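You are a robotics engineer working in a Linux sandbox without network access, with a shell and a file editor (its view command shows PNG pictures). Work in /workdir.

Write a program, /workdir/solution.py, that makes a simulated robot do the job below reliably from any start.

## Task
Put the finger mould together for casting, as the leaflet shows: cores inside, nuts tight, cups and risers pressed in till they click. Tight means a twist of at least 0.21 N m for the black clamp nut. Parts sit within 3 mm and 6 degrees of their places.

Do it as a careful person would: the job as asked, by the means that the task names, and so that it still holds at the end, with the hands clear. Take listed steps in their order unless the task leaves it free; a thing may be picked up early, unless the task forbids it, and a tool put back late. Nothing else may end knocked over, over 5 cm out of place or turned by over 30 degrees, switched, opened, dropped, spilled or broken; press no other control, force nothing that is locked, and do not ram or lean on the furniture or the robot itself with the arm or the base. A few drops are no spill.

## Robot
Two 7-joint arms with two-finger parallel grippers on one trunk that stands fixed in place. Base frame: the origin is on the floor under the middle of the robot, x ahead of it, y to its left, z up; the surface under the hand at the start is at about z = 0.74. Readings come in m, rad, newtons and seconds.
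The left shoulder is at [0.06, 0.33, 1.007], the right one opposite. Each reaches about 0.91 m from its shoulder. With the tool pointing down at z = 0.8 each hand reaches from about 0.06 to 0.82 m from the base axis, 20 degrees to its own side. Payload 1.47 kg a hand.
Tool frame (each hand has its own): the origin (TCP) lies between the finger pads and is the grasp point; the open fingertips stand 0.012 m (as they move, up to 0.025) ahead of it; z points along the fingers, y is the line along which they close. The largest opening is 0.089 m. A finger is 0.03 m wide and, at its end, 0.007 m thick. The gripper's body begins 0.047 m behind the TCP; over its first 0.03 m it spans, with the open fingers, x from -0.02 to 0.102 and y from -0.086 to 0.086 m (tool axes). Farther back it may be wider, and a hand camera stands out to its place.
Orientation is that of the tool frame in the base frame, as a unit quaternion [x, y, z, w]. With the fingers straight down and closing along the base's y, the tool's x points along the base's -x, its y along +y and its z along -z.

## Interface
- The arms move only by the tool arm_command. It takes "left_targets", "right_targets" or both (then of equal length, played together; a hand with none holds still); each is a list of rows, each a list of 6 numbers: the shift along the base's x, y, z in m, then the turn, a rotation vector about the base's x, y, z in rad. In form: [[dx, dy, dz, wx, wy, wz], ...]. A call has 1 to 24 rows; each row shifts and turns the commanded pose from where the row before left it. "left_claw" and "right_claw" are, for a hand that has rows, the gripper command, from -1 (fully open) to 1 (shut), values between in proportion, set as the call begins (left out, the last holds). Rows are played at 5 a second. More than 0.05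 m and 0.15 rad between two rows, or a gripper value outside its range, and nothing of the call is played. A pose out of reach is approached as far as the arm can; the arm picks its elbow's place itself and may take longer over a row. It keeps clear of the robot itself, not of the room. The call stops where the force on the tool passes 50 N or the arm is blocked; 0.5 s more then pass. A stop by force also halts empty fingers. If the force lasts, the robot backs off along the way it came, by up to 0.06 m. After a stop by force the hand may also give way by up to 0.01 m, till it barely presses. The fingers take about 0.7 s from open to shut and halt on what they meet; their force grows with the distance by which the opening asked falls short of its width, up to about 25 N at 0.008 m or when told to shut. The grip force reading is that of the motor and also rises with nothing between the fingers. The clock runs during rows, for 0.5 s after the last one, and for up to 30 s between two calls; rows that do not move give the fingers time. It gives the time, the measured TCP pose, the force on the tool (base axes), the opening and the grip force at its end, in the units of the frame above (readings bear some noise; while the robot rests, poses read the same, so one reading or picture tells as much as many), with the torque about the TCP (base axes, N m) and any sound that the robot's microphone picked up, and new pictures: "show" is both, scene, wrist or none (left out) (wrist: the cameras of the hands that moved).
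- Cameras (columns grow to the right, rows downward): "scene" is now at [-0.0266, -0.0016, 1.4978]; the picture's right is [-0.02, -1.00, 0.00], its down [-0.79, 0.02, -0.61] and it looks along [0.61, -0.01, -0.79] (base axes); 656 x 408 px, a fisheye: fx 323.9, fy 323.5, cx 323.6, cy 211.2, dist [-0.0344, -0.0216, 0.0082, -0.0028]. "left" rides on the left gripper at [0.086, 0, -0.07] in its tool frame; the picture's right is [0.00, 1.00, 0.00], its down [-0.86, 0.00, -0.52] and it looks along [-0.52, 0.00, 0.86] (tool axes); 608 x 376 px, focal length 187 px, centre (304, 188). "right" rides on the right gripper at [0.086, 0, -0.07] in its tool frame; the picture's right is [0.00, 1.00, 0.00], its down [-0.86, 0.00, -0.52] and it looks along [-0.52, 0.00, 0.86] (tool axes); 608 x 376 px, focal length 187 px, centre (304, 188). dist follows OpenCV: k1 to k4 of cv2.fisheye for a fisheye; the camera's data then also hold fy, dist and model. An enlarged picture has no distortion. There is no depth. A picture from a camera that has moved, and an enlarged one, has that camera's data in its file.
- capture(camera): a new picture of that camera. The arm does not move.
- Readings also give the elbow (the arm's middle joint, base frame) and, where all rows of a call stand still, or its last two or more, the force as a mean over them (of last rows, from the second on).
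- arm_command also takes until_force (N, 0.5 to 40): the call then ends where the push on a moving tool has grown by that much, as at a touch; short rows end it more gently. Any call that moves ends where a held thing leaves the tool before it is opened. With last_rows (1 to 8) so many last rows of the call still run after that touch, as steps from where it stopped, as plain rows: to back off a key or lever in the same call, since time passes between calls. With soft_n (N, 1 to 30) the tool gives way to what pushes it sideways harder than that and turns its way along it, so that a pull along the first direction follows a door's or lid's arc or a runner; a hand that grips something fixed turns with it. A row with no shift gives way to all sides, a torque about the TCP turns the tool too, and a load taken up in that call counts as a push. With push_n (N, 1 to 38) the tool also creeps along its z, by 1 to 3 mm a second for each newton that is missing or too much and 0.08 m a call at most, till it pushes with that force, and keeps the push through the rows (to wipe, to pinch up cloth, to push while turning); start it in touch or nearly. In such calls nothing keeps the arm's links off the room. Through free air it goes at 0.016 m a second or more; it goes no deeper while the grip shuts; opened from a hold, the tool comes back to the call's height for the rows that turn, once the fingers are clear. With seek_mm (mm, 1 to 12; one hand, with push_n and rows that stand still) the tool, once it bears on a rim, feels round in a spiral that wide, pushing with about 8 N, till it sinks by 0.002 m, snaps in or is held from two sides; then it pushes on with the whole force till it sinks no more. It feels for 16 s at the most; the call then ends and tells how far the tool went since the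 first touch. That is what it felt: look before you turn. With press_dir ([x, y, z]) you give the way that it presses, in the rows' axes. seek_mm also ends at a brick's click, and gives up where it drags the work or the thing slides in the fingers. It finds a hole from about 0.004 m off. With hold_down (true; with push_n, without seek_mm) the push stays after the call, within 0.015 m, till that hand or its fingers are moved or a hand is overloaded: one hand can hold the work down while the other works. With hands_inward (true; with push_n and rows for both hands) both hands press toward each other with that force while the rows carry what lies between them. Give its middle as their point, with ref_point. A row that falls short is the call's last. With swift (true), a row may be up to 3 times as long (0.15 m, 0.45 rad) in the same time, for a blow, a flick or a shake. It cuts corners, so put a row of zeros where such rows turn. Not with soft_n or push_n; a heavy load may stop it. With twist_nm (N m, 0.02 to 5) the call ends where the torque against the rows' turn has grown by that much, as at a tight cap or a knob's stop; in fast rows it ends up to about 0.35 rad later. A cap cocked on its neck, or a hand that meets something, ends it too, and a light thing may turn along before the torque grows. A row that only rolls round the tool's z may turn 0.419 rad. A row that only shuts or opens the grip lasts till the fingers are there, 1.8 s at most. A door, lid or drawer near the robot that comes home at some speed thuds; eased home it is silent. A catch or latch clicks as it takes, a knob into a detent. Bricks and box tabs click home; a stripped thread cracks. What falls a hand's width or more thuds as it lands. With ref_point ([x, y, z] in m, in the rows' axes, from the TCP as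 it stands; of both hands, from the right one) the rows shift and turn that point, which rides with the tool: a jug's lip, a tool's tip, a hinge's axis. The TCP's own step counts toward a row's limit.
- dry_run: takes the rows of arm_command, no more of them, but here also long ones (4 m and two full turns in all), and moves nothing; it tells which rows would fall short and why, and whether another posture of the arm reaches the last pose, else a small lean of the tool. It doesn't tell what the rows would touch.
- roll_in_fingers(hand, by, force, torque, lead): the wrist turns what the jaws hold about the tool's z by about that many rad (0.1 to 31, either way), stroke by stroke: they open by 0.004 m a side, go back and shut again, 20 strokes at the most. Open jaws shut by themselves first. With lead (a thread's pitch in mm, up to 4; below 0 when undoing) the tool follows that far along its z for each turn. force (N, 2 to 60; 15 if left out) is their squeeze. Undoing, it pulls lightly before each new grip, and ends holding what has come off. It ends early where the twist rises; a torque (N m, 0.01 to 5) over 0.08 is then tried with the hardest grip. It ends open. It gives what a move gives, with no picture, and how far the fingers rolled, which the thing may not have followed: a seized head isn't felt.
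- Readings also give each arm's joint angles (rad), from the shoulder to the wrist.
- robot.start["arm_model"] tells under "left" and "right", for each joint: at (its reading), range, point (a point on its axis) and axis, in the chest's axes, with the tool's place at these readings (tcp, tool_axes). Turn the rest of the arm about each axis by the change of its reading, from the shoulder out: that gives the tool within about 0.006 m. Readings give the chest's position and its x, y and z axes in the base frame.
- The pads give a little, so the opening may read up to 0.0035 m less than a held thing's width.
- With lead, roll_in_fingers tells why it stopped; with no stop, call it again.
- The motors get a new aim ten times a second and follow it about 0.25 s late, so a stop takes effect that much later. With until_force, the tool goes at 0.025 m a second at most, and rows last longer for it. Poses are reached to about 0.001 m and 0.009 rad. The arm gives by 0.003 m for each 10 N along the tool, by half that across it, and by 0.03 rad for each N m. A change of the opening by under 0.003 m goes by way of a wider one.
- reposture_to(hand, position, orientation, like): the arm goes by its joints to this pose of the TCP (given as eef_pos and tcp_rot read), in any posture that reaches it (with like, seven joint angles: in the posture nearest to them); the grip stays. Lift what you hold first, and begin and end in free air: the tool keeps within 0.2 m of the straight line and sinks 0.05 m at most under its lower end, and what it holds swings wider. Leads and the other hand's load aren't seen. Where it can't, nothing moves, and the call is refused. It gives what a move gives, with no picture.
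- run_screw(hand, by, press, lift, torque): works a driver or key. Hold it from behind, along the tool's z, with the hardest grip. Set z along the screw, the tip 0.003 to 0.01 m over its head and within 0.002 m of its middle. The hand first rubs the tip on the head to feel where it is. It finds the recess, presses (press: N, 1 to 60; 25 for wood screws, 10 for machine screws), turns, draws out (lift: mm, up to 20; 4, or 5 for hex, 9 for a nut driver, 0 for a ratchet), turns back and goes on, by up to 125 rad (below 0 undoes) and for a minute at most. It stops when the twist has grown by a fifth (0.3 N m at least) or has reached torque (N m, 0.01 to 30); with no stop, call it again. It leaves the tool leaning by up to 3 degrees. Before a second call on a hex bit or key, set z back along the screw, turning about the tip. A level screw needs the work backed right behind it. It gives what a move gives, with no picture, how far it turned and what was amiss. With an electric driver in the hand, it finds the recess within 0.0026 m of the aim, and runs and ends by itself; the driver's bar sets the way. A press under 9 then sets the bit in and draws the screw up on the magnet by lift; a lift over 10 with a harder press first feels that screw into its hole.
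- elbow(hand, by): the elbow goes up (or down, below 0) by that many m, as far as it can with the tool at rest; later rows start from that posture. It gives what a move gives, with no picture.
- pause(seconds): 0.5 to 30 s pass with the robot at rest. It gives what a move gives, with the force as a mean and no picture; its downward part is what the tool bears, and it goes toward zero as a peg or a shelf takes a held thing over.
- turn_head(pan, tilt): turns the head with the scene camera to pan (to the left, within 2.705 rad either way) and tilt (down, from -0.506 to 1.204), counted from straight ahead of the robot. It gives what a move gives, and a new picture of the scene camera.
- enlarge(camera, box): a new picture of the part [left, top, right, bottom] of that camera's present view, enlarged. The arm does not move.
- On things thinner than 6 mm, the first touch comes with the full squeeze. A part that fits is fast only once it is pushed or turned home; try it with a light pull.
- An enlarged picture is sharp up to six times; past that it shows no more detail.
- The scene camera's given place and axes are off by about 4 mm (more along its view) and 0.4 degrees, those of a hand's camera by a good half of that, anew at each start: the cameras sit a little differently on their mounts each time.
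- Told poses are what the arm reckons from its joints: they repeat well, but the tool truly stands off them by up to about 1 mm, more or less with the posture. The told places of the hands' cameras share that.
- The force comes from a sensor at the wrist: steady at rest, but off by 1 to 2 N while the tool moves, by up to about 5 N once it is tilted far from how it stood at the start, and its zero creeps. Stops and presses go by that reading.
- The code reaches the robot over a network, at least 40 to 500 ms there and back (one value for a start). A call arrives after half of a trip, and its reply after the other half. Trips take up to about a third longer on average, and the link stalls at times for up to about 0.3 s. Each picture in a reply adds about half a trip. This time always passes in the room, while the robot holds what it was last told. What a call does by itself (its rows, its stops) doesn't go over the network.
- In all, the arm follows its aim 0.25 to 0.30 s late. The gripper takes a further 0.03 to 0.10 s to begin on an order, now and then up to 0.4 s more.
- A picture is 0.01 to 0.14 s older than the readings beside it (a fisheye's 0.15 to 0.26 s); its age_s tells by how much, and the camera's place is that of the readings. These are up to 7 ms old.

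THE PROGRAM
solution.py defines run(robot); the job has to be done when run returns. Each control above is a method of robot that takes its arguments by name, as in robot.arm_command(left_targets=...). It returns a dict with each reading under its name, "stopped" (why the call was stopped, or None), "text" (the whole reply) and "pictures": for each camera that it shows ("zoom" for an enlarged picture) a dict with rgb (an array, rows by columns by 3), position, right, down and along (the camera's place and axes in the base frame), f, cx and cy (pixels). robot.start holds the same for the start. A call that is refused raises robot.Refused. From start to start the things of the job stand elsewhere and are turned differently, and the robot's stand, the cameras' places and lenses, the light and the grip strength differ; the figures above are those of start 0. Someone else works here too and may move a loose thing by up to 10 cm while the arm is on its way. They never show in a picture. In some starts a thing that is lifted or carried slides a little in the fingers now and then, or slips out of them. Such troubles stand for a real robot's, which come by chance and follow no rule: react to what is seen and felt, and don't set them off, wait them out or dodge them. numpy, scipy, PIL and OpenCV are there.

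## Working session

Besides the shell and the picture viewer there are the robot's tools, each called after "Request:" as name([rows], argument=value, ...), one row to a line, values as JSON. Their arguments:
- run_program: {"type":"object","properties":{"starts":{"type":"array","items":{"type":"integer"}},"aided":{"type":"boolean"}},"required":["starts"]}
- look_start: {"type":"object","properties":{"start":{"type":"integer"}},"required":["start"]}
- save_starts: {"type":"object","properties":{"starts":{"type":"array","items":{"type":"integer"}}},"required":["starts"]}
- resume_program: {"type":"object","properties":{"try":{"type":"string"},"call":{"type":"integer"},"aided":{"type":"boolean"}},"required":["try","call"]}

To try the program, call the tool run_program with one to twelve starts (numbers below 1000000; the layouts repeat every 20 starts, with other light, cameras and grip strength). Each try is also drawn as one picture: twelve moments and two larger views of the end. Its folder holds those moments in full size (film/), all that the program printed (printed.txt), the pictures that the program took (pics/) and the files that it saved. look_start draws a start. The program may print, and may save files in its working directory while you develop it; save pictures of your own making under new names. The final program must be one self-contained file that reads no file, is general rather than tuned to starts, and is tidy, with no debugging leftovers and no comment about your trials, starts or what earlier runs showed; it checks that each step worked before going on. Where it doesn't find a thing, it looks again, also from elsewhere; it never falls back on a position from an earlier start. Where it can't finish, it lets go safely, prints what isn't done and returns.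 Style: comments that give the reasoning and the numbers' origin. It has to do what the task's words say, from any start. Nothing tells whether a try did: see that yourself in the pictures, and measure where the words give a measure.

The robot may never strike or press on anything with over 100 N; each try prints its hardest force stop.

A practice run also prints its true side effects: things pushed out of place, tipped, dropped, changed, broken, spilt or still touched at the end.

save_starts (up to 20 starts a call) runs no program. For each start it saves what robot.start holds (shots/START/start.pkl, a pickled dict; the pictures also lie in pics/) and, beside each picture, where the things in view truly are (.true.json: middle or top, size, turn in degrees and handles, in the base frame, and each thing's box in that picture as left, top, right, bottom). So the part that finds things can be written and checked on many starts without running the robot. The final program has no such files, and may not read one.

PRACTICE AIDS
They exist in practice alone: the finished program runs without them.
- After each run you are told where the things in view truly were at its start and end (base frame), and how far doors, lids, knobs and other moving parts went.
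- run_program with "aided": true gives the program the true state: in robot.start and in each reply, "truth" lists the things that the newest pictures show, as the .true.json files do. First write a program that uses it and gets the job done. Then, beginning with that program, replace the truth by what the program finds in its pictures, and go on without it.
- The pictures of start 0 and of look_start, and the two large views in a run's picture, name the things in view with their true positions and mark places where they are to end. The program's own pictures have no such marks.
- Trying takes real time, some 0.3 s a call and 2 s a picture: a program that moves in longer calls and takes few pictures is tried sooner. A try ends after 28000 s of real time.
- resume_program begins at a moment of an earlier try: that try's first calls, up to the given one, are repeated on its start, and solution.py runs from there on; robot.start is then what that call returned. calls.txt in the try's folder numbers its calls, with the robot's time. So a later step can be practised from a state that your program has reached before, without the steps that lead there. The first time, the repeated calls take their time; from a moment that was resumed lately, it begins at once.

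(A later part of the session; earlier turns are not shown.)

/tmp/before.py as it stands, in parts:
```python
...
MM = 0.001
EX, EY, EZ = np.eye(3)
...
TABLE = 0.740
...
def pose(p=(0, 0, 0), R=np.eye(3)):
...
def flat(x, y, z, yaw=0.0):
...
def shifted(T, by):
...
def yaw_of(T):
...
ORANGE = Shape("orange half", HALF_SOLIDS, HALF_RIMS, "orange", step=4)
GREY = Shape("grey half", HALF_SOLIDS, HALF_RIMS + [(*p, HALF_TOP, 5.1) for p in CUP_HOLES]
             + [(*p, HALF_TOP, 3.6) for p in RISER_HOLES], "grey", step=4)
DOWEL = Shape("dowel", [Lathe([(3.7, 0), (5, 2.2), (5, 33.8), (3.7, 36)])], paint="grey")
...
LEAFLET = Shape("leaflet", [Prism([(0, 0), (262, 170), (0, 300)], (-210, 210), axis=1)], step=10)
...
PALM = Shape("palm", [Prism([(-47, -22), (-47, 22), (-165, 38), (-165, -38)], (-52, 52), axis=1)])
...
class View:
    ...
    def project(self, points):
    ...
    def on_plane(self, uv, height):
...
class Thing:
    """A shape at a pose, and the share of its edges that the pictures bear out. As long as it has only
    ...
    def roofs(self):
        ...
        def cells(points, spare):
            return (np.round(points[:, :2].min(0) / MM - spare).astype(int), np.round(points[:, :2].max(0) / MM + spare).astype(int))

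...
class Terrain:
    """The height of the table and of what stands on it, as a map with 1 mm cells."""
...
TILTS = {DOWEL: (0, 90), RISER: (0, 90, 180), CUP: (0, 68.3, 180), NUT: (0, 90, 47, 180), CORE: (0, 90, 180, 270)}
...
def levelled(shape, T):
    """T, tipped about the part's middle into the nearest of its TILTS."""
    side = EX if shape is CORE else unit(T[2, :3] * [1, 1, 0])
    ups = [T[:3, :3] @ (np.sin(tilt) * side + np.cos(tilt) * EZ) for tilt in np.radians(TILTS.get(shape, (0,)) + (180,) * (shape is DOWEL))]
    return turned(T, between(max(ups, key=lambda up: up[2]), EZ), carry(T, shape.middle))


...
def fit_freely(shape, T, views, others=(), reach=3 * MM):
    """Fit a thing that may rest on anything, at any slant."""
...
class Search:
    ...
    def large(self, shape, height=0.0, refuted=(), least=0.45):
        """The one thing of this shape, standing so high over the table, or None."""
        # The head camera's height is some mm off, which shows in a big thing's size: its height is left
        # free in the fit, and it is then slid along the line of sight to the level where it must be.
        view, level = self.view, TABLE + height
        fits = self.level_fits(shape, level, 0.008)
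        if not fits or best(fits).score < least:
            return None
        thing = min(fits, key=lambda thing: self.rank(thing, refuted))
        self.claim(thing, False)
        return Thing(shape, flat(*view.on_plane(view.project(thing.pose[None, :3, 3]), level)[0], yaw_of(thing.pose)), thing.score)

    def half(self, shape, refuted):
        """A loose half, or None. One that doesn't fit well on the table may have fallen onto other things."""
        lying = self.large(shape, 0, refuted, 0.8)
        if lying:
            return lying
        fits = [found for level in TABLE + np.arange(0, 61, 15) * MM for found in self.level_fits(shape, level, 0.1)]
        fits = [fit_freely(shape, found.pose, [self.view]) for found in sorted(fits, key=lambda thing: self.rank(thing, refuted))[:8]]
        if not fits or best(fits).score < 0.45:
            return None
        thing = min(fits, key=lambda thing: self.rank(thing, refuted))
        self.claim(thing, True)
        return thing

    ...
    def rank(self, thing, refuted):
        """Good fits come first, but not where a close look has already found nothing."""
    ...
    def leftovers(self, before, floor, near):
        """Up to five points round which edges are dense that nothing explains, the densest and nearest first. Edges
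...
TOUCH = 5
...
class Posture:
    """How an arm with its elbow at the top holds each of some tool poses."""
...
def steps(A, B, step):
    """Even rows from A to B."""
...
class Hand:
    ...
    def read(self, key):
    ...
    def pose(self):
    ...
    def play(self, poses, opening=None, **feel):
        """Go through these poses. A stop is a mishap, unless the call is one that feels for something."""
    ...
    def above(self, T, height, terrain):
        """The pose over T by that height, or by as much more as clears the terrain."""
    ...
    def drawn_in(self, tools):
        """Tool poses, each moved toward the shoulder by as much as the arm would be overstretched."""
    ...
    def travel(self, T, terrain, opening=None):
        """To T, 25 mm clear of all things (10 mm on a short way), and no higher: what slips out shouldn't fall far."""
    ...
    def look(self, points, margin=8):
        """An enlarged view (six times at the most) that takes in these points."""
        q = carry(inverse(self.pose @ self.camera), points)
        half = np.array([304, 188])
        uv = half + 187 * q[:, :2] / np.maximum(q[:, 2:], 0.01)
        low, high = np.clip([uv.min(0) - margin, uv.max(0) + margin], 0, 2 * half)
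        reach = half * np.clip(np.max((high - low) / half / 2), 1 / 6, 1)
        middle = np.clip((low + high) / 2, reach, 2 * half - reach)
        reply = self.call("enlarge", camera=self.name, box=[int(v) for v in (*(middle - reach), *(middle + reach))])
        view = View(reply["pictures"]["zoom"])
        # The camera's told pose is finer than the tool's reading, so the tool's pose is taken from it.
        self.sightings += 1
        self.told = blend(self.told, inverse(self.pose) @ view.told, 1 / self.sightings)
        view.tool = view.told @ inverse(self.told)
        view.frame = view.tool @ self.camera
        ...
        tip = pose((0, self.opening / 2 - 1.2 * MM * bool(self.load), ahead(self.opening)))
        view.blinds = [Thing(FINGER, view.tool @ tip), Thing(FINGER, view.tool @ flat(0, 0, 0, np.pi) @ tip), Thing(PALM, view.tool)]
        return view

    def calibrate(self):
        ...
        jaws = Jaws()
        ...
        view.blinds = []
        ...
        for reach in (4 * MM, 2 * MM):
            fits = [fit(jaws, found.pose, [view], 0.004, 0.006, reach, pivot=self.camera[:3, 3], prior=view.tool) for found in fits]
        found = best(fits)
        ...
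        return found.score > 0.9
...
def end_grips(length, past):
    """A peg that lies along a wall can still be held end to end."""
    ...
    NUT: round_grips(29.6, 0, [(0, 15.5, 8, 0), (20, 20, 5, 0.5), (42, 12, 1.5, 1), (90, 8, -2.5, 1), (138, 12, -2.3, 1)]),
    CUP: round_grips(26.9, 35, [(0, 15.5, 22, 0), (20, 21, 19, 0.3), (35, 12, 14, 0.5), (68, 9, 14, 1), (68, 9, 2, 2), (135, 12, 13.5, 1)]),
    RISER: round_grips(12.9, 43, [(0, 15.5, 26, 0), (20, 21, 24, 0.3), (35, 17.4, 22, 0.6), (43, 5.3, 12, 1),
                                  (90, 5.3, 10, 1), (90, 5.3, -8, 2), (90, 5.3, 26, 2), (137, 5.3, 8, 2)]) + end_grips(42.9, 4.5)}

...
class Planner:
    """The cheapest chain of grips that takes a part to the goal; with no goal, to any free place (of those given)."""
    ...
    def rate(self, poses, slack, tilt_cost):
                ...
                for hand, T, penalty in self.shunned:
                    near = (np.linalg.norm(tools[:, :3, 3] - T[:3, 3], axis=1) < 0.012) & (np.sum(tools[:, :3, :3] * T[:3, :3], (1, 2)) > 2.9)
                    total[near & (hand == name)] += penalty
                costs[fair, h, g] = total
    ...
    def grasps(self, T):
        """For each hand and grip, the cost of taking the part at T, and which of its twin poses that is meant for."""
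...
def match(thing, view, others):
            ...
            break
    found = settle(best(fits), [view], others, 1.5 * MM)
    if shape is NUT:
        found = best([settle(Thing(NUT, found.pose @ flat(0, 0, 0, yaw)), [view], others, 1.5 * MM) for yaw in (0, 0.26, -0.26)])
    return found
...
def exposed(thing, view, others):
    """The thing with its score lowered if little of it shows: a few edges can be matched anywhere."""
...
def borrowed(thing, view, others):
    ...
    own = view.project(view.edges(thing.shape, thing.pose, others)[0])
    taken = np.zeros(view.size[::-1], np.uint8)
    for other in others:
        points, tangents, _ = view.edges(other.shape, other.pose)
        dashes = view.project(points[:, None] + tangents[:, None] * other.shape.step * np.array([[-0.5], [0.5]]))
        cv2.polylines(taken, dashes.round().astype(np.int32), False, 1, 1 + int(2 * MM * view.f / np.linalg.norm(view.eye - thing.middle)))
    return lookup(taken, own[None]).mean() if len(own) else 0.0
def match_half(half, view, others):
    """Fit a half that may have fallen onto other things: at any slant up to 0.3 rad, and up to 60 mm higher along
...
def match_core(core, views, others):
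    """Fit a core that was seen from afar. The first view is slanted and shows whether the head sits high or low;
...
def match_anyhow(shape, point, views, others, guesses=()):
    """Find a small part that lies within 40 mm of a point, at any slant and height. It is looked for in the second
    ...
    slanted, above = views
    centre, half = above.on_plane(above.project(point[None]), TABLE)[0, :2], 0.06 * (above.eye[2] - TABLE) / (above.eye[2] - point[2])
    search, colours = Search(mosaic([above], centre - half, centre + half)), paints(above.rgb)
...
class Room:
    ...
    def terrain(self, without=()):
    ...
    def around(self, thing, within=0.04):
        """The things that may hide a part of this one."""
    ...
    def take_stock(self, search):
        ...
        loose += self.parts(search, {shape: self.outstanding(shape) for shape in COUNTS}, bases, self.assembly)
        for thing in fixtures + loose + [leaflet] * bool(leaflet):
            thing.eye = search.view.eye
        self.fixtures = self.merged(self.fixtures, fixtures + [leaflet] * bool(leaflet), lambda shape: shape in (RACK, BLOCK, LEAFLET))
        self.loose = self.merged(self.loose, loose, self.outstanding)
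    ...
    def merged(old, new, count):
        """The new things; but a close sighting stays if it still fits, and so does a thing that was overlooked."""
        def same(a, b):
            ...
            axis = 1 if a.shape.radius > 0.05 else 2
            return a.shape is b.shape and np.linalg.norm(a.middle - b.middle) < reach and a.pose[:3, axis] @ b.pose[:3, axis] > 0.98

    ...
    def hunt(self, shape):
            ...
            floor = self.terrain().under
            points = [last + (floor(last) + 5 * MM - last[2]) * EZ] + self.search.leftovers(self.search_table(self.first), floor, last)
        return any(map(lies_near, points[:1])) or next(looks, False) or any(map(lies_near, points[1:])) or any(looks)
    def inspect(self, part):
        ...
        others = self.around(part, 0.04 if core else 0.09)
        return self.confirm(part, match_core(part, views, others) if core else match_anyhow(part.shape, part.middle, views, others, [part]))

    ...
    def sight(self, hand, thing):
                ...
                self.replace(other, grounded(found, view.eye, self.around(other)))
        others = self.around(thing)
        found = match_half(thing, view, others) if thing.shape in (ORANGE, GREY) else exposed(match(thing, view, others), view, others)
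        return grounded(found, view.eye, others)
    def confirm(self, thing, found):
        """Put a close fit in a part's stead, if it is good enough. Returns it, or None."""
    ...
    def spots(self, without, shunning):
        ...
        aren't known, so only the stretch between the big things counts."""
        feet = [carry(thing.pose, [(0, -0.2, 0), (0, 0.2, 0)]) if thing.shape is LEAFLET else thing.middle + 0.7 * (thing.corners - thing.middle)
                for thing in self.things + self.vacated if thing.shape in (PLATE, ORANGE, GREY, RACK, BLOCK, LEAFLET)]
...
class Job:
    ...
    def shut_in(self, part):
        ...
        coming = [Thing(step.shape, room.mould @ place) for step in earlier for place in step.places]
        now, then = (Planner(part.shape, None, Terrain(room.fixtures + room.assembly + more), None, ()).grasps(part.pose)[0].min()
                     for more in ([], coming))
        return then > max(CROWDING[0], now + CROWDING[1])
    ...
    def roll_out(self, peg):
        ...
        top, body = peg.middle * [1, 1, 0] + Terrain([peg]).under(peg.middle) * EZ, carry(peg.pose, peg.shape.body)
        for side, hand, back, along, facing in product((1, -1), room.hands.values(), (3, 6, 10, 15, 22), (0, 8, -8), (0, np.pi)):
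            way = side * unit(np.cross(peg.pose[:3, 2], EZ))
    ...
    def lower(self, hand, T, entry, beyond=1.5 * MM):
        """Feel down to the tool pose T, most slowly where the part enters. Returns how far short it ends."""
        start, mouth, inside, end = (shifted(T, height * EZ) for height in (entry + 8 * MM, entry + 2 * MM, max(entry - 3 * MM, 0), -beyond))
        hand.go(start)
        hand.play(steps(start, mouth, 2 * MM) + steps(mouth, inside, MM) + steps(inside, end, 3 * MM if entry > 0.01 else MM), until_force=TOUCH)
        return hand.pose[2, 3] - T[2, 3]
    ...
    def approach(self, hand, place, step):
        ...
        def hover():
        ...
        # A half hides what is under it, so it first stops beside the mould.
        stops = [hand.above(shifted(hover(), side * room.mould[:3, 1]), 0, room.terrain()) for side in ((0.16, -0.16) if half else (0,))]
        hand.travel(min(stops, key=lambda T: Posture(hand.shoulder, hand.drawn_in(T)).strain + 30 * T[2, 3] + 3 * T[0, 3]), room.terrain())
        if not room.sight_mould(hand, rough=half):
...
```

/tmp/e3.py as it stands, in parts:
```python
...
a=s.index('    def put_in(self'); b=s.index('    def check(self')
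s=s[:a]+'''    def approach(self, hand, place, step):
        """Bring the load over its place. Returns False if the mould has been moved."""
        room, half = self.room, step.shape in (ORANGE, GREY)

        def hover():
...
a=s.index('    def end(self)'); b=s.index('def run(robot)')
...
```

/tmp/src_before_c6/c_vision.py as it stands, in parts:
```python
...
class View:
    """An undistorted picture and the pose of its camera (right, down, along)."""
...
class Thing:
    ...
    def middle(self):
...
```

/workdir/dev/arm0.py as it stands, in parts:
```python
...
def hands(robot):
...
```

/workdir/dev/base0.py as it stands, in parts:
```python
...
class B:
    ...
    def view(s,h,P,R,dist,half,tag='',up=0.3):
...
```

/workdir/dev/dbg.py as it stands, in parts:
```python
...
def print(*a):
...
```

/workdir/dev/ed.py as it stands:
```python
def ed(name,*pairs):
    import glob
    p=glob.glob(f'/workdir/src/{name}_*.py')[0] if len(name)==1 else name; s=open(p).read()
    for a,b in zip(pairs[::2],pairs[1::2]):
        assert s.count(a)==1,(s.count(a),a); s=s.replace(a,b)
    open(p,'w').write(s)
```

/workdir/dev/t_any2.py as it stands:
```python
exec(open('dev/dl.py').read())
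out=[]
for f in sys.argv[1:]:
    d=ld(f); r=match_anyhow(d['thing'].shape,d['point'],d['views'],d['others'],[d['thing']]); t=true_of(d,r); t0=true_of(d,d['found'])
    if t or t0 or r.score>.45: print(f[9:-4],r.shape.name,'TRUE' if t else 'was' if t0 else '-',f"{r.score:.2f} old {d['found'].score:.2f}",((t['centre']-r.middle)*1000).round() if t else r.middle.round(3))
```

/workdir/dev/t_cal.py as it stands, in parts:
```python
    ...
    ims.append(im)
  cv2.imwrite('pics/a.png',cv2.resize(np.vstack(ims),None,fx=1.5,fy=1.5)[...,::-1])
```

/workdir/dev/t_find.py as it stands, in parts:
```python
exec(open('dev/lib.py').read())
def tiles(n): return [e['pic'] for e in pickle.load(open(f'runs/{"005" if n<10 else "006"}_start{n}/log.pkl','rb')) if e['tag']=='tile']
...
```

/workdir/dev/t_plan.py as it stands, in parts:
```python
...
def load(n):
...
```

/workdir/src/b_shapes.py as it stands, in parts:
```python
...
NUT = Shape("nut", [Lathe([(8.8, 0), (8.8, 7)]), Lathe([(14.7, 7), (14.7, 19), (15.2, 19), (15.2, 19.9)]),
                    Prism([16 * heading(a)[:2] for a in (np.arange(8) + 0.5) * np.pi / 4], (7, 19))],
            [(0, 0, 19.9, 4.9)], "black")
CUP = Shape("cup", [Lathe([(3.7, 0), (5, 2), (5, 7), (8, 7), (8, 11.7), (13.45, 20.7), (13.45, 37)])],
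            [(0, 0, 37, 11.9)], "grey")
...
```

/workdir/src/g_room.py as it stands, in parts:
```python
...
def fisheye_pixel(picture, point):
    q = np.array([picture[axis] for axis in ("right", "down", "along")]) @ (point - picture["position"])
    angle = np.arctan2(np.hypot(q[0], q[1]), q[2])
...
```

```bash
cd /workdir; cat > /tmp/e1.py <<'EOF'
exec(open('dev/ed.py').read())
def I(n): return "\n" + " " * n
ed('c', "return (np.round(points[:, :2].min(0) / MM - spare).astype(int), np.round(points[:, :2].max(0) / MM + spare).astype(int))",
 "return np.round([points[:, :2].min(0) / MM - spare, points[:, :2].max(0) / MM + spare]).astype(int)")
ed('d', "    ups = [T[:3, :3] @ (np.sin(tilt) * side + np.cos(tilt) * EZ) for tilt in np.radians(TILTS.get(shape, (0,)) + (180,) * (shape is DOWEL))]",
 "    tilts = np.radians(TILTS.get(shape, (0,)) + (180,) * (shape is DOWEL))\n    ups = [T[:3, :3] @ (np.sin(tilt) * side + np.cos(tilt) * EZ) for tilt in tilts]",
 "return Thing(shape, flat(*view.on_plane(view.project(thing.pose[None, :3, 3]), level)[0], yaw_of(thing.pose)), thing.score)",
 "origin = view.on_plane(view.project(thing.pose[None, :3, 3]), level)[0]" + I(8) + "return Thing(shape, flat(*origin, yaw_of(thing.pose)), thing.score)",
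 "fits = [fit_freely(shape, found.pose, [self.view]) for found in sorted(fits, key=lambda thing: self.rank(thing, refuted))[:8]]",
 "fits.sort(key=lambda thing: self.rank(thing, refuted))" + I(8) + "fits = [fit_freely(shape, found.pose, [self.view]) for found in fits[:8]]")
ed('e', "view.tool @ flat(0, 0, 0, np.pi) @ tip), Thing(PALM", "view.tool @ flat(0, 0, 0, np.pi) @ tip)," + I(23) + "Thing(PALM",
 "prior=view.tool) for found in fits]", "prior=view.tool)" + I(20) + "for found in fits]")
ed('f', "(68, 9, 14, 1), (68, 9, 2, 2)", "(68, 9, 14, 1)," + I(32) + "(68, 9, 2, 2)",
 "(137, 5.3, 8, 2)]) + end_grips(42.9, 4.5)}", "(137, 5.3, 8, 2)])" + I(4) + "+ end_grips(42.9, 4.5)}",
 "near = (np.linalg.norm(tools[:, :3, 3] - T[:3, 3], axis=1) < 0.012) & (np.sum(tools[:, :3, :3] * T[:3, :3], (1, 2)) > 2.9)" + I(20) + "total[near & (hand == name)]",
 "near = np.linalg.norm(tools[:, :3, 3] - T[:3, 3], axis=1) < 0.012" + I(20) + "aligned = np.sum(tools[:, :3, :3] * T[:3, :3], (1, 2)) > 2.9" + I(20) + "total[near & aligned & (hand == name)]")
ed('g', "[view], others, 1.5 * MM) for yaw in (0, 0.26, -0.26)])", "[view], others, 1.5 * MM)" + I(22) + "for yaw in (0, 0.26, -0.26)])",
 "    taken = np.zeros(view.size[::-1], np.uint8)\n", "    taken, width = np.zeros(view.size[::-1], np.uint8), 2 * MM * view.f / np.linalg.norm(view.eye - thing.middle)\n",
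 "1 + int(2 * MM * view.f / np.linalg.norm(view.eye - thing.middle)))", "1 + int(width))",
 "centre, half = above.on_plane(above.project(point[None]), TABLE)[0, :2], 0.06", "centre = above.on_plane(above.project(point[None]), TABLE)[0, :2]" + I(4) + "half = 0.06",
 "        for thing in fixtures + loose + [leaflet] * bool(leaflet):", "        fixtures += [leaflet] if leaflet else []\n        for thing in fixtures + loose:",
 "self.merged(self.fixtures, fixtures + [leaflet] * bool(leaflet), lambda", "self.merged(self.fixtures, fixtures, lambda",
 "return a.shape is b.shape and np.linalg.norm(a.middle - b.middle) < reach and a.pose[:3, axis] @ b.pose[:3, axis] > 0.98",
 "aligned = a.pose[:3, axis] @ b.pose[:3, axis] > 0.98" + I(12) + "return a.shape is b.shape and np.linalg.norm(a.middle - b.middle) < reach and aligned",
 "points = [last + (floor(last) + 5 * MM - last[2]) * EZ] + self.search.leftovers(", "points = [last + (floor(last) + 5 * MM - last[2]) * EZ]" + I(12) + "points += self.search.leftovers(",
 "return self.confirm(part, match_core(part, views, others) if core else match_anyhow(part.shape, part.middle, views, others, [part]))",
 "found = match_core(part, views, others) if core else match_anyhow(part.shape, part.middle, views, others, [part])" + I(8) + "return self.confirm(part, found)",
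 "        others = self.around(thing)\n        found = match_half(thing, view, others) if thing.shape in (ORANGE, GREY) else exposed(",
 "        others, half = self.around(thing), thing.shape in (ORANGE, GREY)\n        found = match_half(thing, view, others) if half else exposed(",
 "if thing.shape is LEAFLET else thing.middle + 0.7", "if thing.shape is LEAFLET" + I(16) + "else thing.middle + 0.7")
ed('h', """now, then = (Planner(part.shape, None, Terrain(room.fixtures + room.assembly + more), None, ()).grasps(part.pose)[0].min()
                     for more in ([], coming))""",
 "terrains = (Terrain(room.fixtures + room.assembly + more) for more in ([], coming))" + I(8) + "now, then = (Planner(part.shape, None, terrain, None, ()).grasps(part.pose)[0].min() for terrain in terrains)",
 "for side, hand, back, along, facing in product((1, -1), room.hands.values(), (3, 6, 10, 15, 22), (0, 8, -8), (0, np.pi)):",
 "for hand, side, facing, back, along in product(room.hands.values(), (1, -1), (0, np.pi)," + I(55) + "(3, 6, 10, 15, 22), (0, 8, -8)):",
 "start, mouth, inside, end = (shifted(T, height * EZ) for height in (entry + 8 * MM, entry + 2 * MM, max(entry - 3 * MM, 0), -beyond))",
 "heights = entry + 8 * MM, entry + 2 * MM, max(entry - 3 * MM, 0), -beyond" + I(8) + "start, mouth, inside, end = (shifted(T, height * EZ) for height in heights)",
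 "hand.play(steps(start, mouth, 2 * MM) + steps(mouth, inside, MM) + steps(inside, end, 3 * MM if entry > 0.01 else MM), until_force=TOUCH)",
 "rows = steps(start, mouth, 2 * MM) + steps(mouth, inside, MM) + steps(inside, end, 3 * MM if entry > 0.01 else MM)" + I(8) + "hand.play(rows, until_force=TOUCH)",
 "stops = [hand.above(shifted(hover(), side * room.mould[:3, 1]), 0, room.terrain()) for side in ((0.16, -0.16) if half else (0,))]",
 "sides = (0.16, -0.16) if half else (0,)" + I(8) + "stops = [hand.above(shifted(hover(), side * room.mould[:3, 1]), 0, room.terrain()) for side in sides]",
 "hand.travel(min(stops, key=lambda T: Posture(hand.shoulder, hand.drawn_in(T)).strain + 30 * T[2, 3] + 3 * T[0, 3]), room.terrain())",
 "stop = min(stops, key=lambda T: Posture(hand.shoulder, hand.drawn_in(T)).strain + 30 * T[2, 3] + 3 * T[0, 3])" + I(8) + "hand.travel(stop, room.terrain())")
EOF
python3 /tmp/e1.py; python3 dev/build.py; python3 dev/names.py 1; diff /tmp/before.py solution.py | grep '^>' | cut -c1-135 | head -70; (timeout 500 python3 dev/t_find.py 17 2>&1 | tail -3 | cut -c1-250 & python3 dev/t_any2.py runs/024_start44/v02{59,63}a.pkl; wait); cat dev/plan_all.sh; timeout 200 python3 dev/t_plan.py 13 2>&1 | tail -4 | cut -c1-300
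```

```text
unused []
unused local outline {'eye'}
>             return np.round([points[:, :2].min(0) / MM - spare, points[:, :2].max(0) / MM + spare]).astype(int)
>     tilts = np.radians(TILTS.get(shape, (0,)) + (180,) * (shape is DOWEL))
>     ups = [T[:3, :3] @ (np.sin(tilt) * side + np.cos(tilt) * EZ) for tilt in tilts]
>         origin = view.on_plane(view.project(thing.pose[None, :3, 3]), level)[0]
>         return Thing(shape, flat(*origin, yaw_of(thing.pose)), thing.score)
>         fits.sort(key=lambda thing: self.rank(thing, refuted))
>         fits = [fit_freely(shape, found.pose, [self.view]) for found in fits[:8]]
>         view.blinds = [Thing(FINGER, view.tool @ tip), Thing(FINGER, view.tool @ flat(0, 0, 0, np.pi) @ tip),
>                        Thing(PALM, view.tool)]
>             fits = [fit(jaws, found.pose, [view], 0.004, 0.006, reach, pivot=self.camera[:3, 3], prior=view.tool)
>                     for found in fits]
>     CUP: round_grips(26.9, 35, [(0, 15.5, 22, 0), (20, 21, 19, 0.3), (35, 12, 14, 0.5), (68, 9, 14, 1),
>                                 (68, 9, 2, 2), (135, 12, 13.5, 1)]),
>                                   (90, 5.3, 10, 1), (90, 5.3, -8, 2), (90, 5.3, 26, 2), (137, 5.3, 8, 2)])
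>     + end_grips(42.9, 4.5)}
>                     near = np.linalg.norm(tools[:, :3, 3] - T[:3, 3], axis=1) < 0.012
>                     aligned = np.sum(tools[:, :3, :3] * T[:3, :3], (1, 2)) > 2.9
>                     total[near & aligned & (hand == name)] += penalty
>         found = best([settle(Thing(NUT, found.pose @ flat(0, 0, 0, yaw)), [view], others, 1.5 * MM)
>                       for yaw in (0, 0.26, -0.26)])
>     taken, width = np.zeros(view.size[::-1], np.uint8), 2 * MM * view.f / np.linalg.norm(view.eye - thing.middle)
>         cv2.polylines(taken, dashes.round().astype(np.int32), False, 1, 1 + int(width))
>     centre = above.on_plane(above.project(point[None]), TABLE)[0, :2]
>     half = 0.06 * (above.eye[2] - TABLE) / (above.eye[2] - point[2])
>         fixtures += [leaflet] if leaflet else []
>         for thing in fixtures + loose:
>         self.fixtures = self.merged(self.fixtures, fixtures, lambda shape: shape in (RACK, BLOCK, LEAFLET))
>             aligned = a.pose[:3, axis] @ b.pose[:3, axis] > 0.98
>             return a.shape is b.shape and np.linalg.norm(a.middle - b.middle) < reach and aligned
>             points = [last + (floor(last) + 5 * MM - last[2]) * EZ]
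>             points += self.search.leftovers(self.search_table(self.first), floor, last)
>         found = match_core(part, views, others) if core else match_anyhow(part.shape, part.middle, views, others, [part])
>         return self.confirm(part, found)
>         others, half = self.around(thing), thing.shape in (ORANGE, GREY)
>         found = match_half(thing, view, others) if half else exposed(match(thing, view, others), view, others)
>         feet = [carry(thing.pose, [(0, -0.2, 0), (0, 0.2, 0)]) if thing.shape is LEAFLET
>                 else thing.middle + 0.7 * (thing.corners - thing.middle)
>         terrains = (Terrain(room.fixtures + room.assembly + more) for more in ([], coming))
>         now, then = (Planner(part.shape, None, terrain, None, ()).grasps(part.pose)[0].min() for terrain in terrains)
>         for hand, side, facing, back, along in product(room.hands.values(), (1, -1), (0, np.pi),
>                                                        (3, 6, 10, 15, 22), (0, 8, -8)):
>         heights = entry + 8 * MM, entry + 2 * MM, max(entry - 3 * MM, 0), -beyond
>         start, mouth, inside, end = (shifted(T, height * EZ) for height in heights)
>         rows = steps(start, mouth, 2 * MM) + steps(mouth, inside, MM) + steps(inside, end, 3 * MM if entry > 0.01 else MM)
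>         hand.play(rows, until_force=TOUCH)
>         sides = (0.16, -0.16) if half else (0,)
>         stops = [hand.above(shifted(hover(), side * room.mould[:3, 1]), 0, room.terrain()) for side in sides]
>         stop = min(stops, key=lambda T: Posture(hand.shoulder, hand.drawn_in(T)).strain + 30 * T[2, 3] + 3 * T[0, 3])
>         hand.travel(stop, room.terrain())
start44/v0259a dowel TRUE 0.59 old 0.49 [-2. -1. -5.]
start44/v0263a dowel TRUE 0.69 old 0.60 [-1. -1.  0.]
17 32s n=24 off [-1.  3. -0.] min {'lea': 1.0, 'rac': 0.87, 'cla': 0.85, 'nut': 0.73, 'cup': 0.55, 'was': 0.77, 'dow': 0.74, 'cor': 0.75} [] [[0.22, -0.58], [0.11, -0.49], [0.31, -0.24]]
export OMP_NUM_THREADS=1; (python3 dev/t_plan.py 0 1 2 3 4 5 6 7 8 9 > /tmp/f1.txt 2>&1 & python3 dev/t_plan.py 10 11 12 13 14 15 16 17 18 19 > /tmp/f2.txt 2>&1; wait); cat /tmp/f1.txt /tmp/f2.txt
13 37s dow l10/0>0 l7/50>40 c16.8 | nut r3/20>20 l0/0>0 c7.4 | cup l6/0>0 r4/33>35 c10.1
```

Request:
run_program(starts=[77,78,73,79], aided=false)

```text
start 77: the program ran to its end; ended at 1087 s after 441 calls; force stops 0; side effects: none; picture: runs/031_start77/film.png
truly, at the start (base frame, m): clamp plate middle [0.418, 0.102, 0.773], turned -88.0 degrees; orange mould half middle [0.295, 0.353, 0.748], turned -82.0 degrees; grey mould half middle [0.45, 0.371, 0.748], turned -96.0 degrees; finger core middle [0.416, -0.294, 0.748], turned 131.0 degrees; finger core middle [0.319, -0.029, 0.748], turned -90.0 degrees; finger core middle [0.386, -0.153, 0.768], turned -156.0 degrees; steel dowel middle [0.308, 0.183, 0.758], turned 44.0 degrees; clamp washer middle [0.266, 0.211, 0.744], turned -83.0 degrees; steel dowel middle [0.292, 0.095, 0.758], turned 176.0 degrees; clamp washer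 middle [0.228, 0.023, 0.744], turned -79.0 degrees; pouring cup middle [0.535, -0.216, 0.751], turned -149.0 degrees; vent riser middle [0.398, 0.238, 0.761], turned 50.0 degrees; pouring cup middle [0.3, 0.135, 0.758], turned 139.0 degrees; vent riser middle [0.51, 0.001, 0.761], turned 109.0 degrees; pouring cup middle [0.255, 0.049, 0.758], turned -6.0 degrees; vent riser middle [0.542, -0.159, 0.761], turned 158.0 degrees
truly, at the end (base frame, m): clamp plate middle [0.417, 0.101, 0.773], turned -88.0 degrees; orange mould half middle [0.417, 0.101, 0.758], turned -88.0 degrees; grey mould half middle [0.417, 0.101, 0.774], turned -88.0 degrees; finger core middle [0.408, 0.101, 0.768], turned -88.0 degrees; finger core middle [0.407, 0.135, 0.768], turned -88.0 degrees; finger core middle [0.41, 0.067, 0.768], turned -88.0 degrees; steel dowel middle [0.457, 0.159, 0.768], turned 30.0 degrees; clamp washer middle [0.415, 0.184, 0.786], turned -97.0 degrees; steel dowel middle [0.461, 0.047, 0.768], turned 148.0 degrees; clamp washer middle [0.42, 0.018, 0.786], turned -90.0 degrees; pouring cup middle [0.388, 0.134, 0.794], turned -61.0 degrees; vent riser middle [0.452, 0.069, 0.797], turned 37.0 degrees; pouring cup middle [0.389, 0.1, 0.794], turned -174.0 degrees; vent riser middle [0.45, 0.137, 0.797], turned 110.0 degrees; pouring cup middle [0.39, 0.066, 0.794], turned -6.0 degrees; vent riser middle [0.451, 0.103, 0.797], turned -126.0 degrees
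orange half is in place
dowel is in place
dowel is in place
core is in place
core is in place
core is in place
grey half is in place
washer is in place
washer is in place
nut is in place
nut is in place
cup is in place
cup is in place
cup is in place
riser is in place
riser is in place
riser is in place
the mould is together

start 78: the program ran to its end; ended at 1119 s after 509 calls; force stops 0; side effects: none; picture: runs/031_start78/film.png
truly, at the start (base frame, m): clamp plate middle [0.47, 0.071, 0.773], turned -85.0 degrees; orange mould half middle [0.336, 0.317, 0.748], turned -84.0 degrees; grey mould half middle [0.481, 0.325, 0.748], turned -89.0 degrees; finger core middle [0.359, -0.352, 0.748], turned 132.0 degrees; finger core middle [0.394, -0.176, 0.765], turned -120.0 degrees; finger core middle [0.369, -0.245, 0.767], turned -90.0 degrees; steel dowel middle [0.358, 0.092, 0.758], turned 48.0 degrees; clamp washer middle [0.589, 0.256, 0.744], turned 29.0 degrees; steel dowel middle [0.379, 0.062, 0.758], turned -153.0 degrees; clamp washer middle [0.576, 0.029, 0.744], turned -108.0 degrees; pouring cup middle [0.533, -0.066, 0.752], turned -20.0 degrees; vent riser middle [0.496, -0.342, 0.761], turned -142.0 degrees; pouring cup middle [0.305, -0.044, 0.758], turned 139.0 degrees; vent riser middle [0.373, -0.073, 0.761], turned 173.0 degrees; pouring cup middle [0.574, -0.255, 0.758], turned -23.0 degrees; vent riser middle [0.555, -0.325, 0.761], turned 25.0 degrees
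truly, at the end (base frame, m): clamp plate middle [0.469, 0.071, 0.773], turned -85.0 degrees; orange mould half middle [0.469, 0.071, 0.758], turned -85.0 degrees; grey mould half middle [0.469, 0.071, 0.774], turned -85.0 degrees; finger core middle [0.456, 0.104, 0.768], turned -85.0 degrees; finger core middle [0.463, 0.036, 0.768], turned -85.0 degrees; finger core middle [0.46, 0.07, 0.768], turned -85.0 degrees; steel dowel middle [0.506, 0.13, 0.768], turned -6.0 degrees; clamp washer middle [0.476, -0.011, 0.786], turned 5.0 degrees; steel dowel middle [0.515, 0.019, 0.768], turned -178.0 degrees; clamp washer middle [0.462, 0.154, 0.786], turned -101.0 degrees; pouring cup middle [0.441, 0.069, 0.794], turned -7.0 degrees; vent riser middle [0.5, 0.108, 0.797], turned -48.0 degrees; pouring cup middle [0.438, 0.103, 0.794], turned 132.0 degrees; vent riser middle [0.503, 0.074, 0.797], turned 147.0 degrees; pouring cup middle [0.444, 0.035, 0.794], turned 58.0 degrees; vent riser middle [0.506, 0.04, 0.797], turned 57.0 degrees
orange half is in place
dowel is in place
dowel is in place
core is in place
core is in place
core is in place
grey half is in place
washer is in place
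washer is in place
nut is in place
nut is in place
cup is in place
cup is in place
cup is in place
riser is in place
riser is in place
riser is in place
the mould is together

start 73: the program ran to its end; ended at 1345 s after 583 calls; force stops 0; side effects: none; picture: runs/031_start73/film.png
truly, at the start (base frame, m): clamp plate middle [0.519, 0.177, 0.773], turned -93.0 degrees; orange mould half middle [0.338, 0.424, 0.748], turned -91.0 degrees; grey mould half middle [0.519, 0.427, 0.748], turned -88.0 degrees; finger core middle [0.311, -0.026, 0.768], turned 122.0 degrees; finger core middle [0.457, -0.228, 0.767], turned -17.0 degrees; finger core middle [0.337, -0.175, 0.759], turned -161.0 degrees; steel dowel middle [0.515, 0.05, 0.745], turned 38.0 degrees; clamp washer middle [0.388, 0.079, 0.744], turned 15.0 degrees; steel dowel middle [0.419, 0.13, 0.758], turned -156.0 degrees; clamp washer middle [0.374, 0.174, 0.744], turned -25.0 degrees; pouring cup middle [0.591, -0.176, 0.758], turned 57.0 degrees; vent riser middle [0.302, 0.217, 0.761], turned -97.0 degrees; pouring cup middle [0.336, 0.082, 0.758], turned -144.0 degrees; vent riser middle [0.557, -0.241, 0.761], turned 89.0 degrees; pouring cup middle [0.582, -0.031, 0.752], turned -4.0 degrees; vent riser middle [0.441, -0.015, 0.77], turned -100.0 degrees
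truly, at the end (base frame, m): clamp plate middle [0.518, 0.177, 0.773], turned -93.0 degrees; orange mould half middle [0.518, 0.177, 0.758], turned -92.0 degrees; grey mould half middle [0.518, 0.177, 0.774], turned -93.0 degrees; finger core middle [0.508, 0.143, 0.768], turned -93.0 degrees; finger core middle [0.51, 0.211, 0.768], turned -93.0 degrees; finger core middle [0.51, 0.177, 0.768], turned -93.0 degrees; steel dowel middle [0.562, 0.231, 0.768], turned -93.0 degrees; clamp washer middle [0.522, 0.26, 0.786], turned 42.0 degrees; steel dowel middle [0.557, 0.119, 0.768], turned -158.0 degrees; clamp washer middle [0.515, 0.094, 0.786], turned -41.0 degrees; pouring cup middle [0.49, 0.178, 0.794], turned 138.0 degrees; vent riser middle [0.553, 0.209, 0.797], turned -24.0 degrees; pouring cup middle [0.489, 0.144, 0.794], turned -121.0 degrees; vent riser middle [0.55, 0.142, 0.797], turned 145.0 degrees; pouring cup middle [0.492, 0.212, 0.794], turned 89.0 degrees; vent riser middle [0.552, 0.176, 0.797], turned -74.0 degrees
orange half is in place
dowel is in place
dowel is in place
core is in place
core is in place
core is in place
grey half is in place
washer is in place
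washer is in place
nut: it isn't where it seemed to be
nut is in place
nut is in place
cup is in place
cup: the fingers didn't close on it
cup is in place
cup is in place
riser is in place
riser is in place
riser is in place
the mould is together

start 79: the program ran to its end; ended at 1426 s after 704 calls; force stops 0; side effects: none; picture: runs/031_start79/film.png
truly, at the start (base frame, m): clamp plate middle [0.475, 0.155, 0.773], turned -90.0 degrees; orange mould half middle [0.306, 0.427, 0.748], turned -90.0 degrees; grey mould half middle [0.505, 0.417, 0.748], turned -87.0 degrees; finger core middle [0.306, 0.279, 0.757], turned -178.0 degrees; finger core middle [0.39, -0.247, 0.752], turned -166.0 degrees; finger core middle [0.312, -0.124, 0.768], turned 93.0 degrees; steel dowel middle [0.4, 0.347, 0.758], turned -165.0 degrees; clamp washer middle [0.324, 0.289, 0.744], turned -126.0 degrees; steel dowel middle [0.577, 0.145, 0.758], turned 112.0 degrees; clamp washer middle [0.353, 0.036, 0.744], turned -78.0 degrees; pouring cup middle [0.587, -0.099, 0.758], turned 64.0 degrees; vent riser middle [0.269, 0.068, 0.761], turned -118.0 degrees; pouring cup middle [0.374, 0.147, 0.758], turned 20.0 degrees; vent riser middle [0.602, -0.147, 0.761], turned 98.0 degrees; pouring cup middle [0.322, -0.206, 0.758], turned -15.0 degrees; vent riser middle [0.578, -0.013, 0.761], turned 155.0 degrees
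truly, at the end (base frame, m): clamp plate middle [0.475, 0.156, 0.773], turned -90.0 degrees; orange mould half middle [0.475, 0.156, 0.758], turned -90.0 degrees; grey mould half middle [0.476, 0.155, 0.774], turned -90.0 degrees; finger core middle [0.467, 0.19, 0.768], turned -90.0 degrees; finger core middle [0.467, 0.156, 0.768], turned -90.0 degrees; finger core middle [0.467, 0.122, 0.768], turned -90.0 degrees; steel dowel middle [0.518, 0.212, 0.768], turned -179.0 degrees; clamp washer middle [0.475, 0.073, 0.786], turned -144.0 degrees; steel dowel middle [0.517, 0.1, 0.768], turned 126.0 degrees; clamp washer middle [0.475, 0.238, 0.786], turned -19.0 degrees; pouring cup middle [0.448, 0.189, 0.794], turned 63.0 degrees; vent riser middle [0.51, 0.189, 0.797], turned -88.0 degrees; pouring cup middle [0.448, 0.155, 0.794], turned 110.0 degrees; vent riser middle [0.51, 0.155, 0.797], turned 158.0 degrees; pouring cup middle [0.448, 0.121, 0.794], turned 15.0 degrees; vent riser middle [0.51, 0.121, 0.797], turned 169.0 degrees
moving the core out of the way
orange half is in place
dowel: it isn't where it seemed to be
dowel is in place
dowel: no hand can get at it
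dowel is in place
core is in place
core is in place
core is in place
grey half is in place
washer is in place
washer is in place
nut: the fingers didn't close on it
nut is in place
nut is in place
cup is in place
cup is in place
cup is in place
riser is in place
riser is in place
riser: no hand can get at it
riser is in place
the mould is together
```

```bash
cd /workdir; md5sum solution.py; cp solution.py dev/sol_031.py; ls runs/031_start79 runs/031_start79/film; sed -n 1,5p runs/031_start79/calls.txt; ls runs/031_start79/pics | wc -l
cat > dev/ends.py <<'EOF'
import sys,glob,cv2,numpy as np
ims=[]
for r in sys.argv[1:]:
    f=sorted(glob.glob(r+'/pics/*_zoom.png'))[-1]; a=cv2.resize(cv2.imread(f),(456,282))
    b=cv2.imread(sorted(glob.glob(r+'/film/*.*'))[11]); h,w=b.shape[:2]; b=cv2.resize(b[int(h*.22):int(h*.72),int(w*.22):int(w*.72)],(456,282),interpolation=cv2.INTER_CUBIC)
    cv2.putText(b,r[-2:] if r[-3]=='t' else r[-3:],(4,20),0,.7,(0,255,255),2); ims.append(np.vstack([b,a]))
cv2.imwrite('pics/a.png',np.hstack(ims))
EOF
python3 dev/ends.py runs/031_start{77,78,73,79}
```

```text
96f78e16a51599accd932a5a6a4394eb  solution.py
runs/031_start79:
calls.txt
film
film.png
pics
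printed.txt
solution.py

runs/031_start79/film:
00_0s.png
01_60s.png
02_105s.png
03_148s.png
04_206s.png
05_296s.png
06_454s.png
07_625s.png
08_821s.png
09_1020s.png
10_1224s.png
11_1426s.png
1 0.1 s enlarge
2 0.9 s enlarge
3 7.1 s arm_command
4 8.6 s arm_command
5 14.0 s arm_command
320
```

View /workdir/pics/a.png

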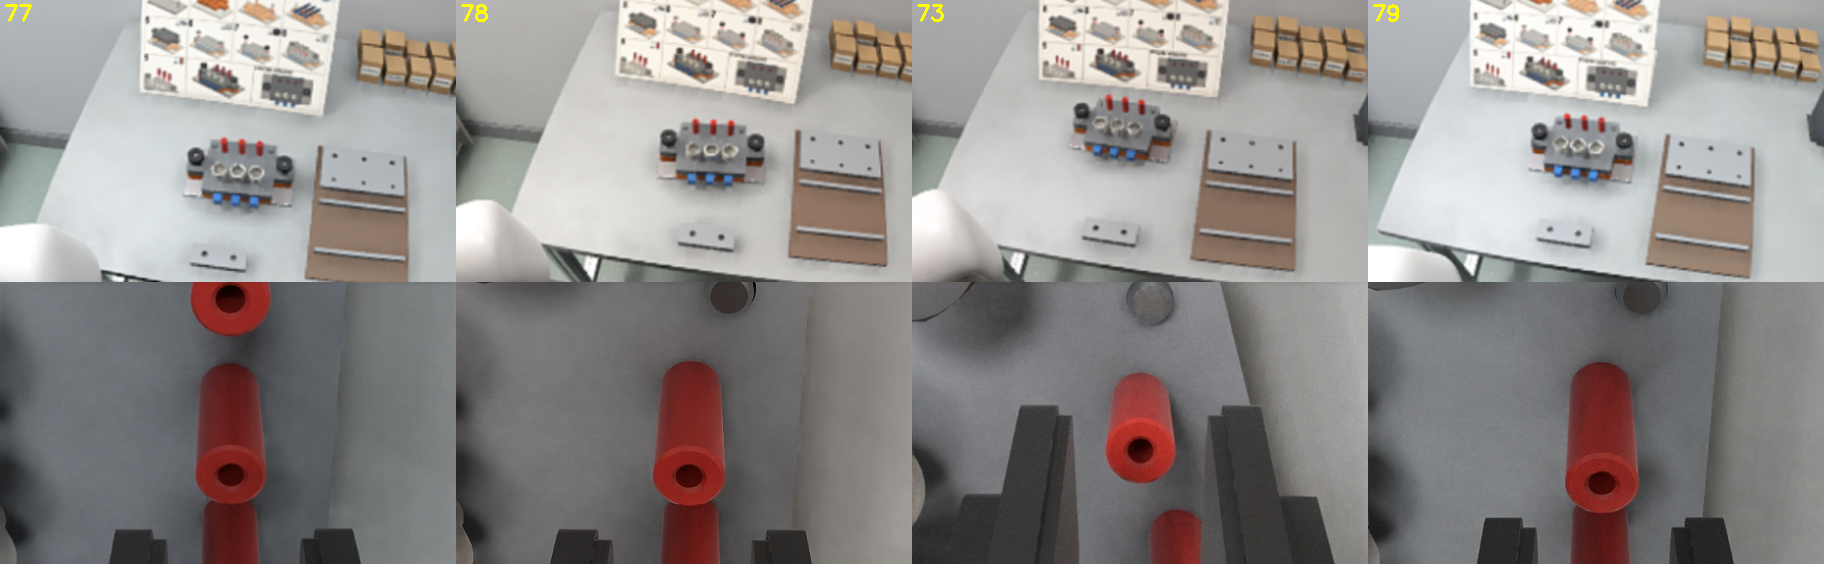

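```bash
cd /workdir; cat > dev/before.py <<'EOF'
import sys,glob,cv2,numpy as np
# pictures before each survey of a clean run
rows=[]
for r in sys.argv[1:]:
    calls=[l.split() for l in open(r+'/calls.txt') if l[0].isdigit()]
    pc=[c for c in calls if c[3] in ('enlarge','turn_head')]
    ps=sorted(f for f in glob.glob(r+'/pics/*.png') if '/000_' not in f)
    print(r,len(pc),len(ps))
    for k,c in enumerate(pc):
        if c[3]=='turn_head' and k>8:
            n=int(c[0]); print(' survey at',c[0],c[1],[ (x[0],x[1],x[3][:3]) for x in calls[n-10:n-1]])
            row=[]
            for j in range(k-3,k):
                a=cv2.resize(cv2.imread(ps[j]),(304,188)); cv2.putText(a,f"{r[-2:]} c{pc[j][0]} {ps[j].split('/')[-1][:3]}",(4,16),0,.5,(0,255,255),1); row.append(a)
            rows.append(np.hstack(row))
rows+=[np.zeros_like(rows[0])]*(len(rows)%2)
cv2.imwrite('pics/a.png',np.vstack([np.hstack(rows[k:k+2]) for k in range(0,len(rows),2)]))
EOF
python3 dev/before.py runs/031_start73 runs/031_start79
```

```text
runs/031_start73 126 126
 survey at 300 545.7 [('291', '522.4', 'arm'), ('292', '524.4', 'arm'), ('293', '524.5', 'enl'), ('294', '524.7', 'dry'), ('295', '524.8', 'dry'), ('296', '531.1', 'arm'), ('297', '531.2', 'enl'), ('298', '542.7', 'arm'), ('299', '544.6', 'arm')]
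 survey at 426 1090.1 [('417', '1074.5', 'dry'), ('418', '1074.6', 'dry'), ('419', '1076.2', 'arm'), ('420', '1077.5', 'arm'), ('421', '1079.4', 'arm'), ('422', '1080.6', 'arm'), ('423', '1081.9', 'arm'), ('424', '1083.9', 'arm'), ('425', '1089.0', 'arm')]
runs/031_start79 157 157
 survey at 141 249.2 [('132', '229.9', 'elb'), ('133', '230.0', 'dry'), ('134', '230.9', 'elb'), ('135', '231.0', 'dry'), ('136', '231.9', 'elb'), ('137', '235.7', 'arm'), ('138', '235.8', 'enl'), ('139', '245.5', 'arm'), ('140', '248.1', 'arm')]
 survey at 290 427.0 [('281', '412.2', 'arm'), ('282', '412.3', 'enl'), ('283', '412.5', 'enl'), ('284', '413.5', 'arm'), ('285', '417.1', 'arm'), ('286', '418.5', 'arm'), ('287', '420.6', 'arm'), ('288', '420.6', 'enl'), ('289', '425.9', 'arm')]
 survey at 495 775.6 [('486', '757.7', 'dry'), ('487', '759.8', 'arm'), ('488', '761.0', 'arm'), ('489', '762.8', 'arm'), ('490', '764.0', 'arm'), ('491', '765.2', 'arm'), ('492', '767.2', 'arm'), ('493', '773.1', 'arm'), ('494', '774.5', 'arm')]
 survey at 664 1360.3 [('655', '1340.9', 'enl'), ('656', '1342.0', 'arm'), ('657', '1346.1', 'arm'), ('658', '1348.1', 'arm'), ('659', '1349.5', 'arm'), ('660', '1351.6', 'arm'), ('661', '1351.7', 'enl'), ('662', '1358.2', 'arm'), ('663', '1359.2', 'arm')]
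```

View /workdir/pics/a.png

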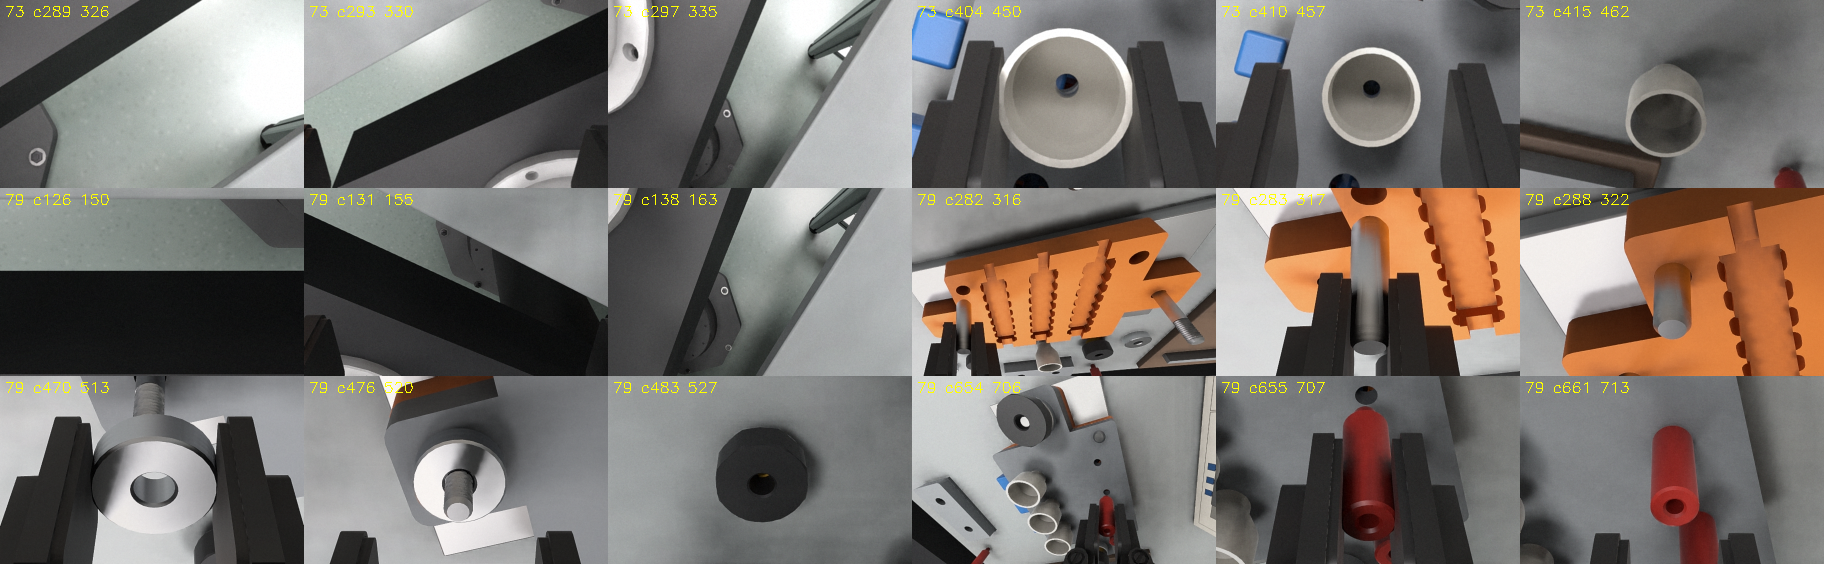

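```bash
cd /workdir; cat > /tmp/t.py <<'EOF'
exec(open('dev/lib.py').read())
import json
from PIL import Image
ims=[]
for r,lo,shape in (('runs/031_start73',462,CUP),('runs/031_start79',527,NUT)):
    ps=[f for f in sorted(glob.glob(r+'/pics/*_zoom.png')) if int(f.split('/')[-1][:3])>=lo]
    ps=[f for f in ps if json.load(open(f[:-3]+'json'))['position'][2]<1.3][:6]; row=[]
    for f in ps:
        p={a:np.array(b) if isinstance(b,list) else b for a,b in json.load(open(f[:-3]+'json')).items()}; p['rgb']=np.array(Image.open(f).convert('RGB'))
        v=View(p); c=v.on_plane(v.size[None]/2,TABLE+shape.middle[2])[0]
        a=cv2.resize(p['rgb'],(304,188)); cv2.putText(a,f"{f.split('/')[-1][:3]} {c[0]:.3f} {c[1]:.3f}",(4,16),0,.55,(255,255,0),1); row.append(a)
    ims.append(np.hstack(row))
cv2.imwrite('pics/a.png',np.vstack(ims)[...,::-1])
EOF
python3 /tmp/t.py
```

```text
(no output)
```

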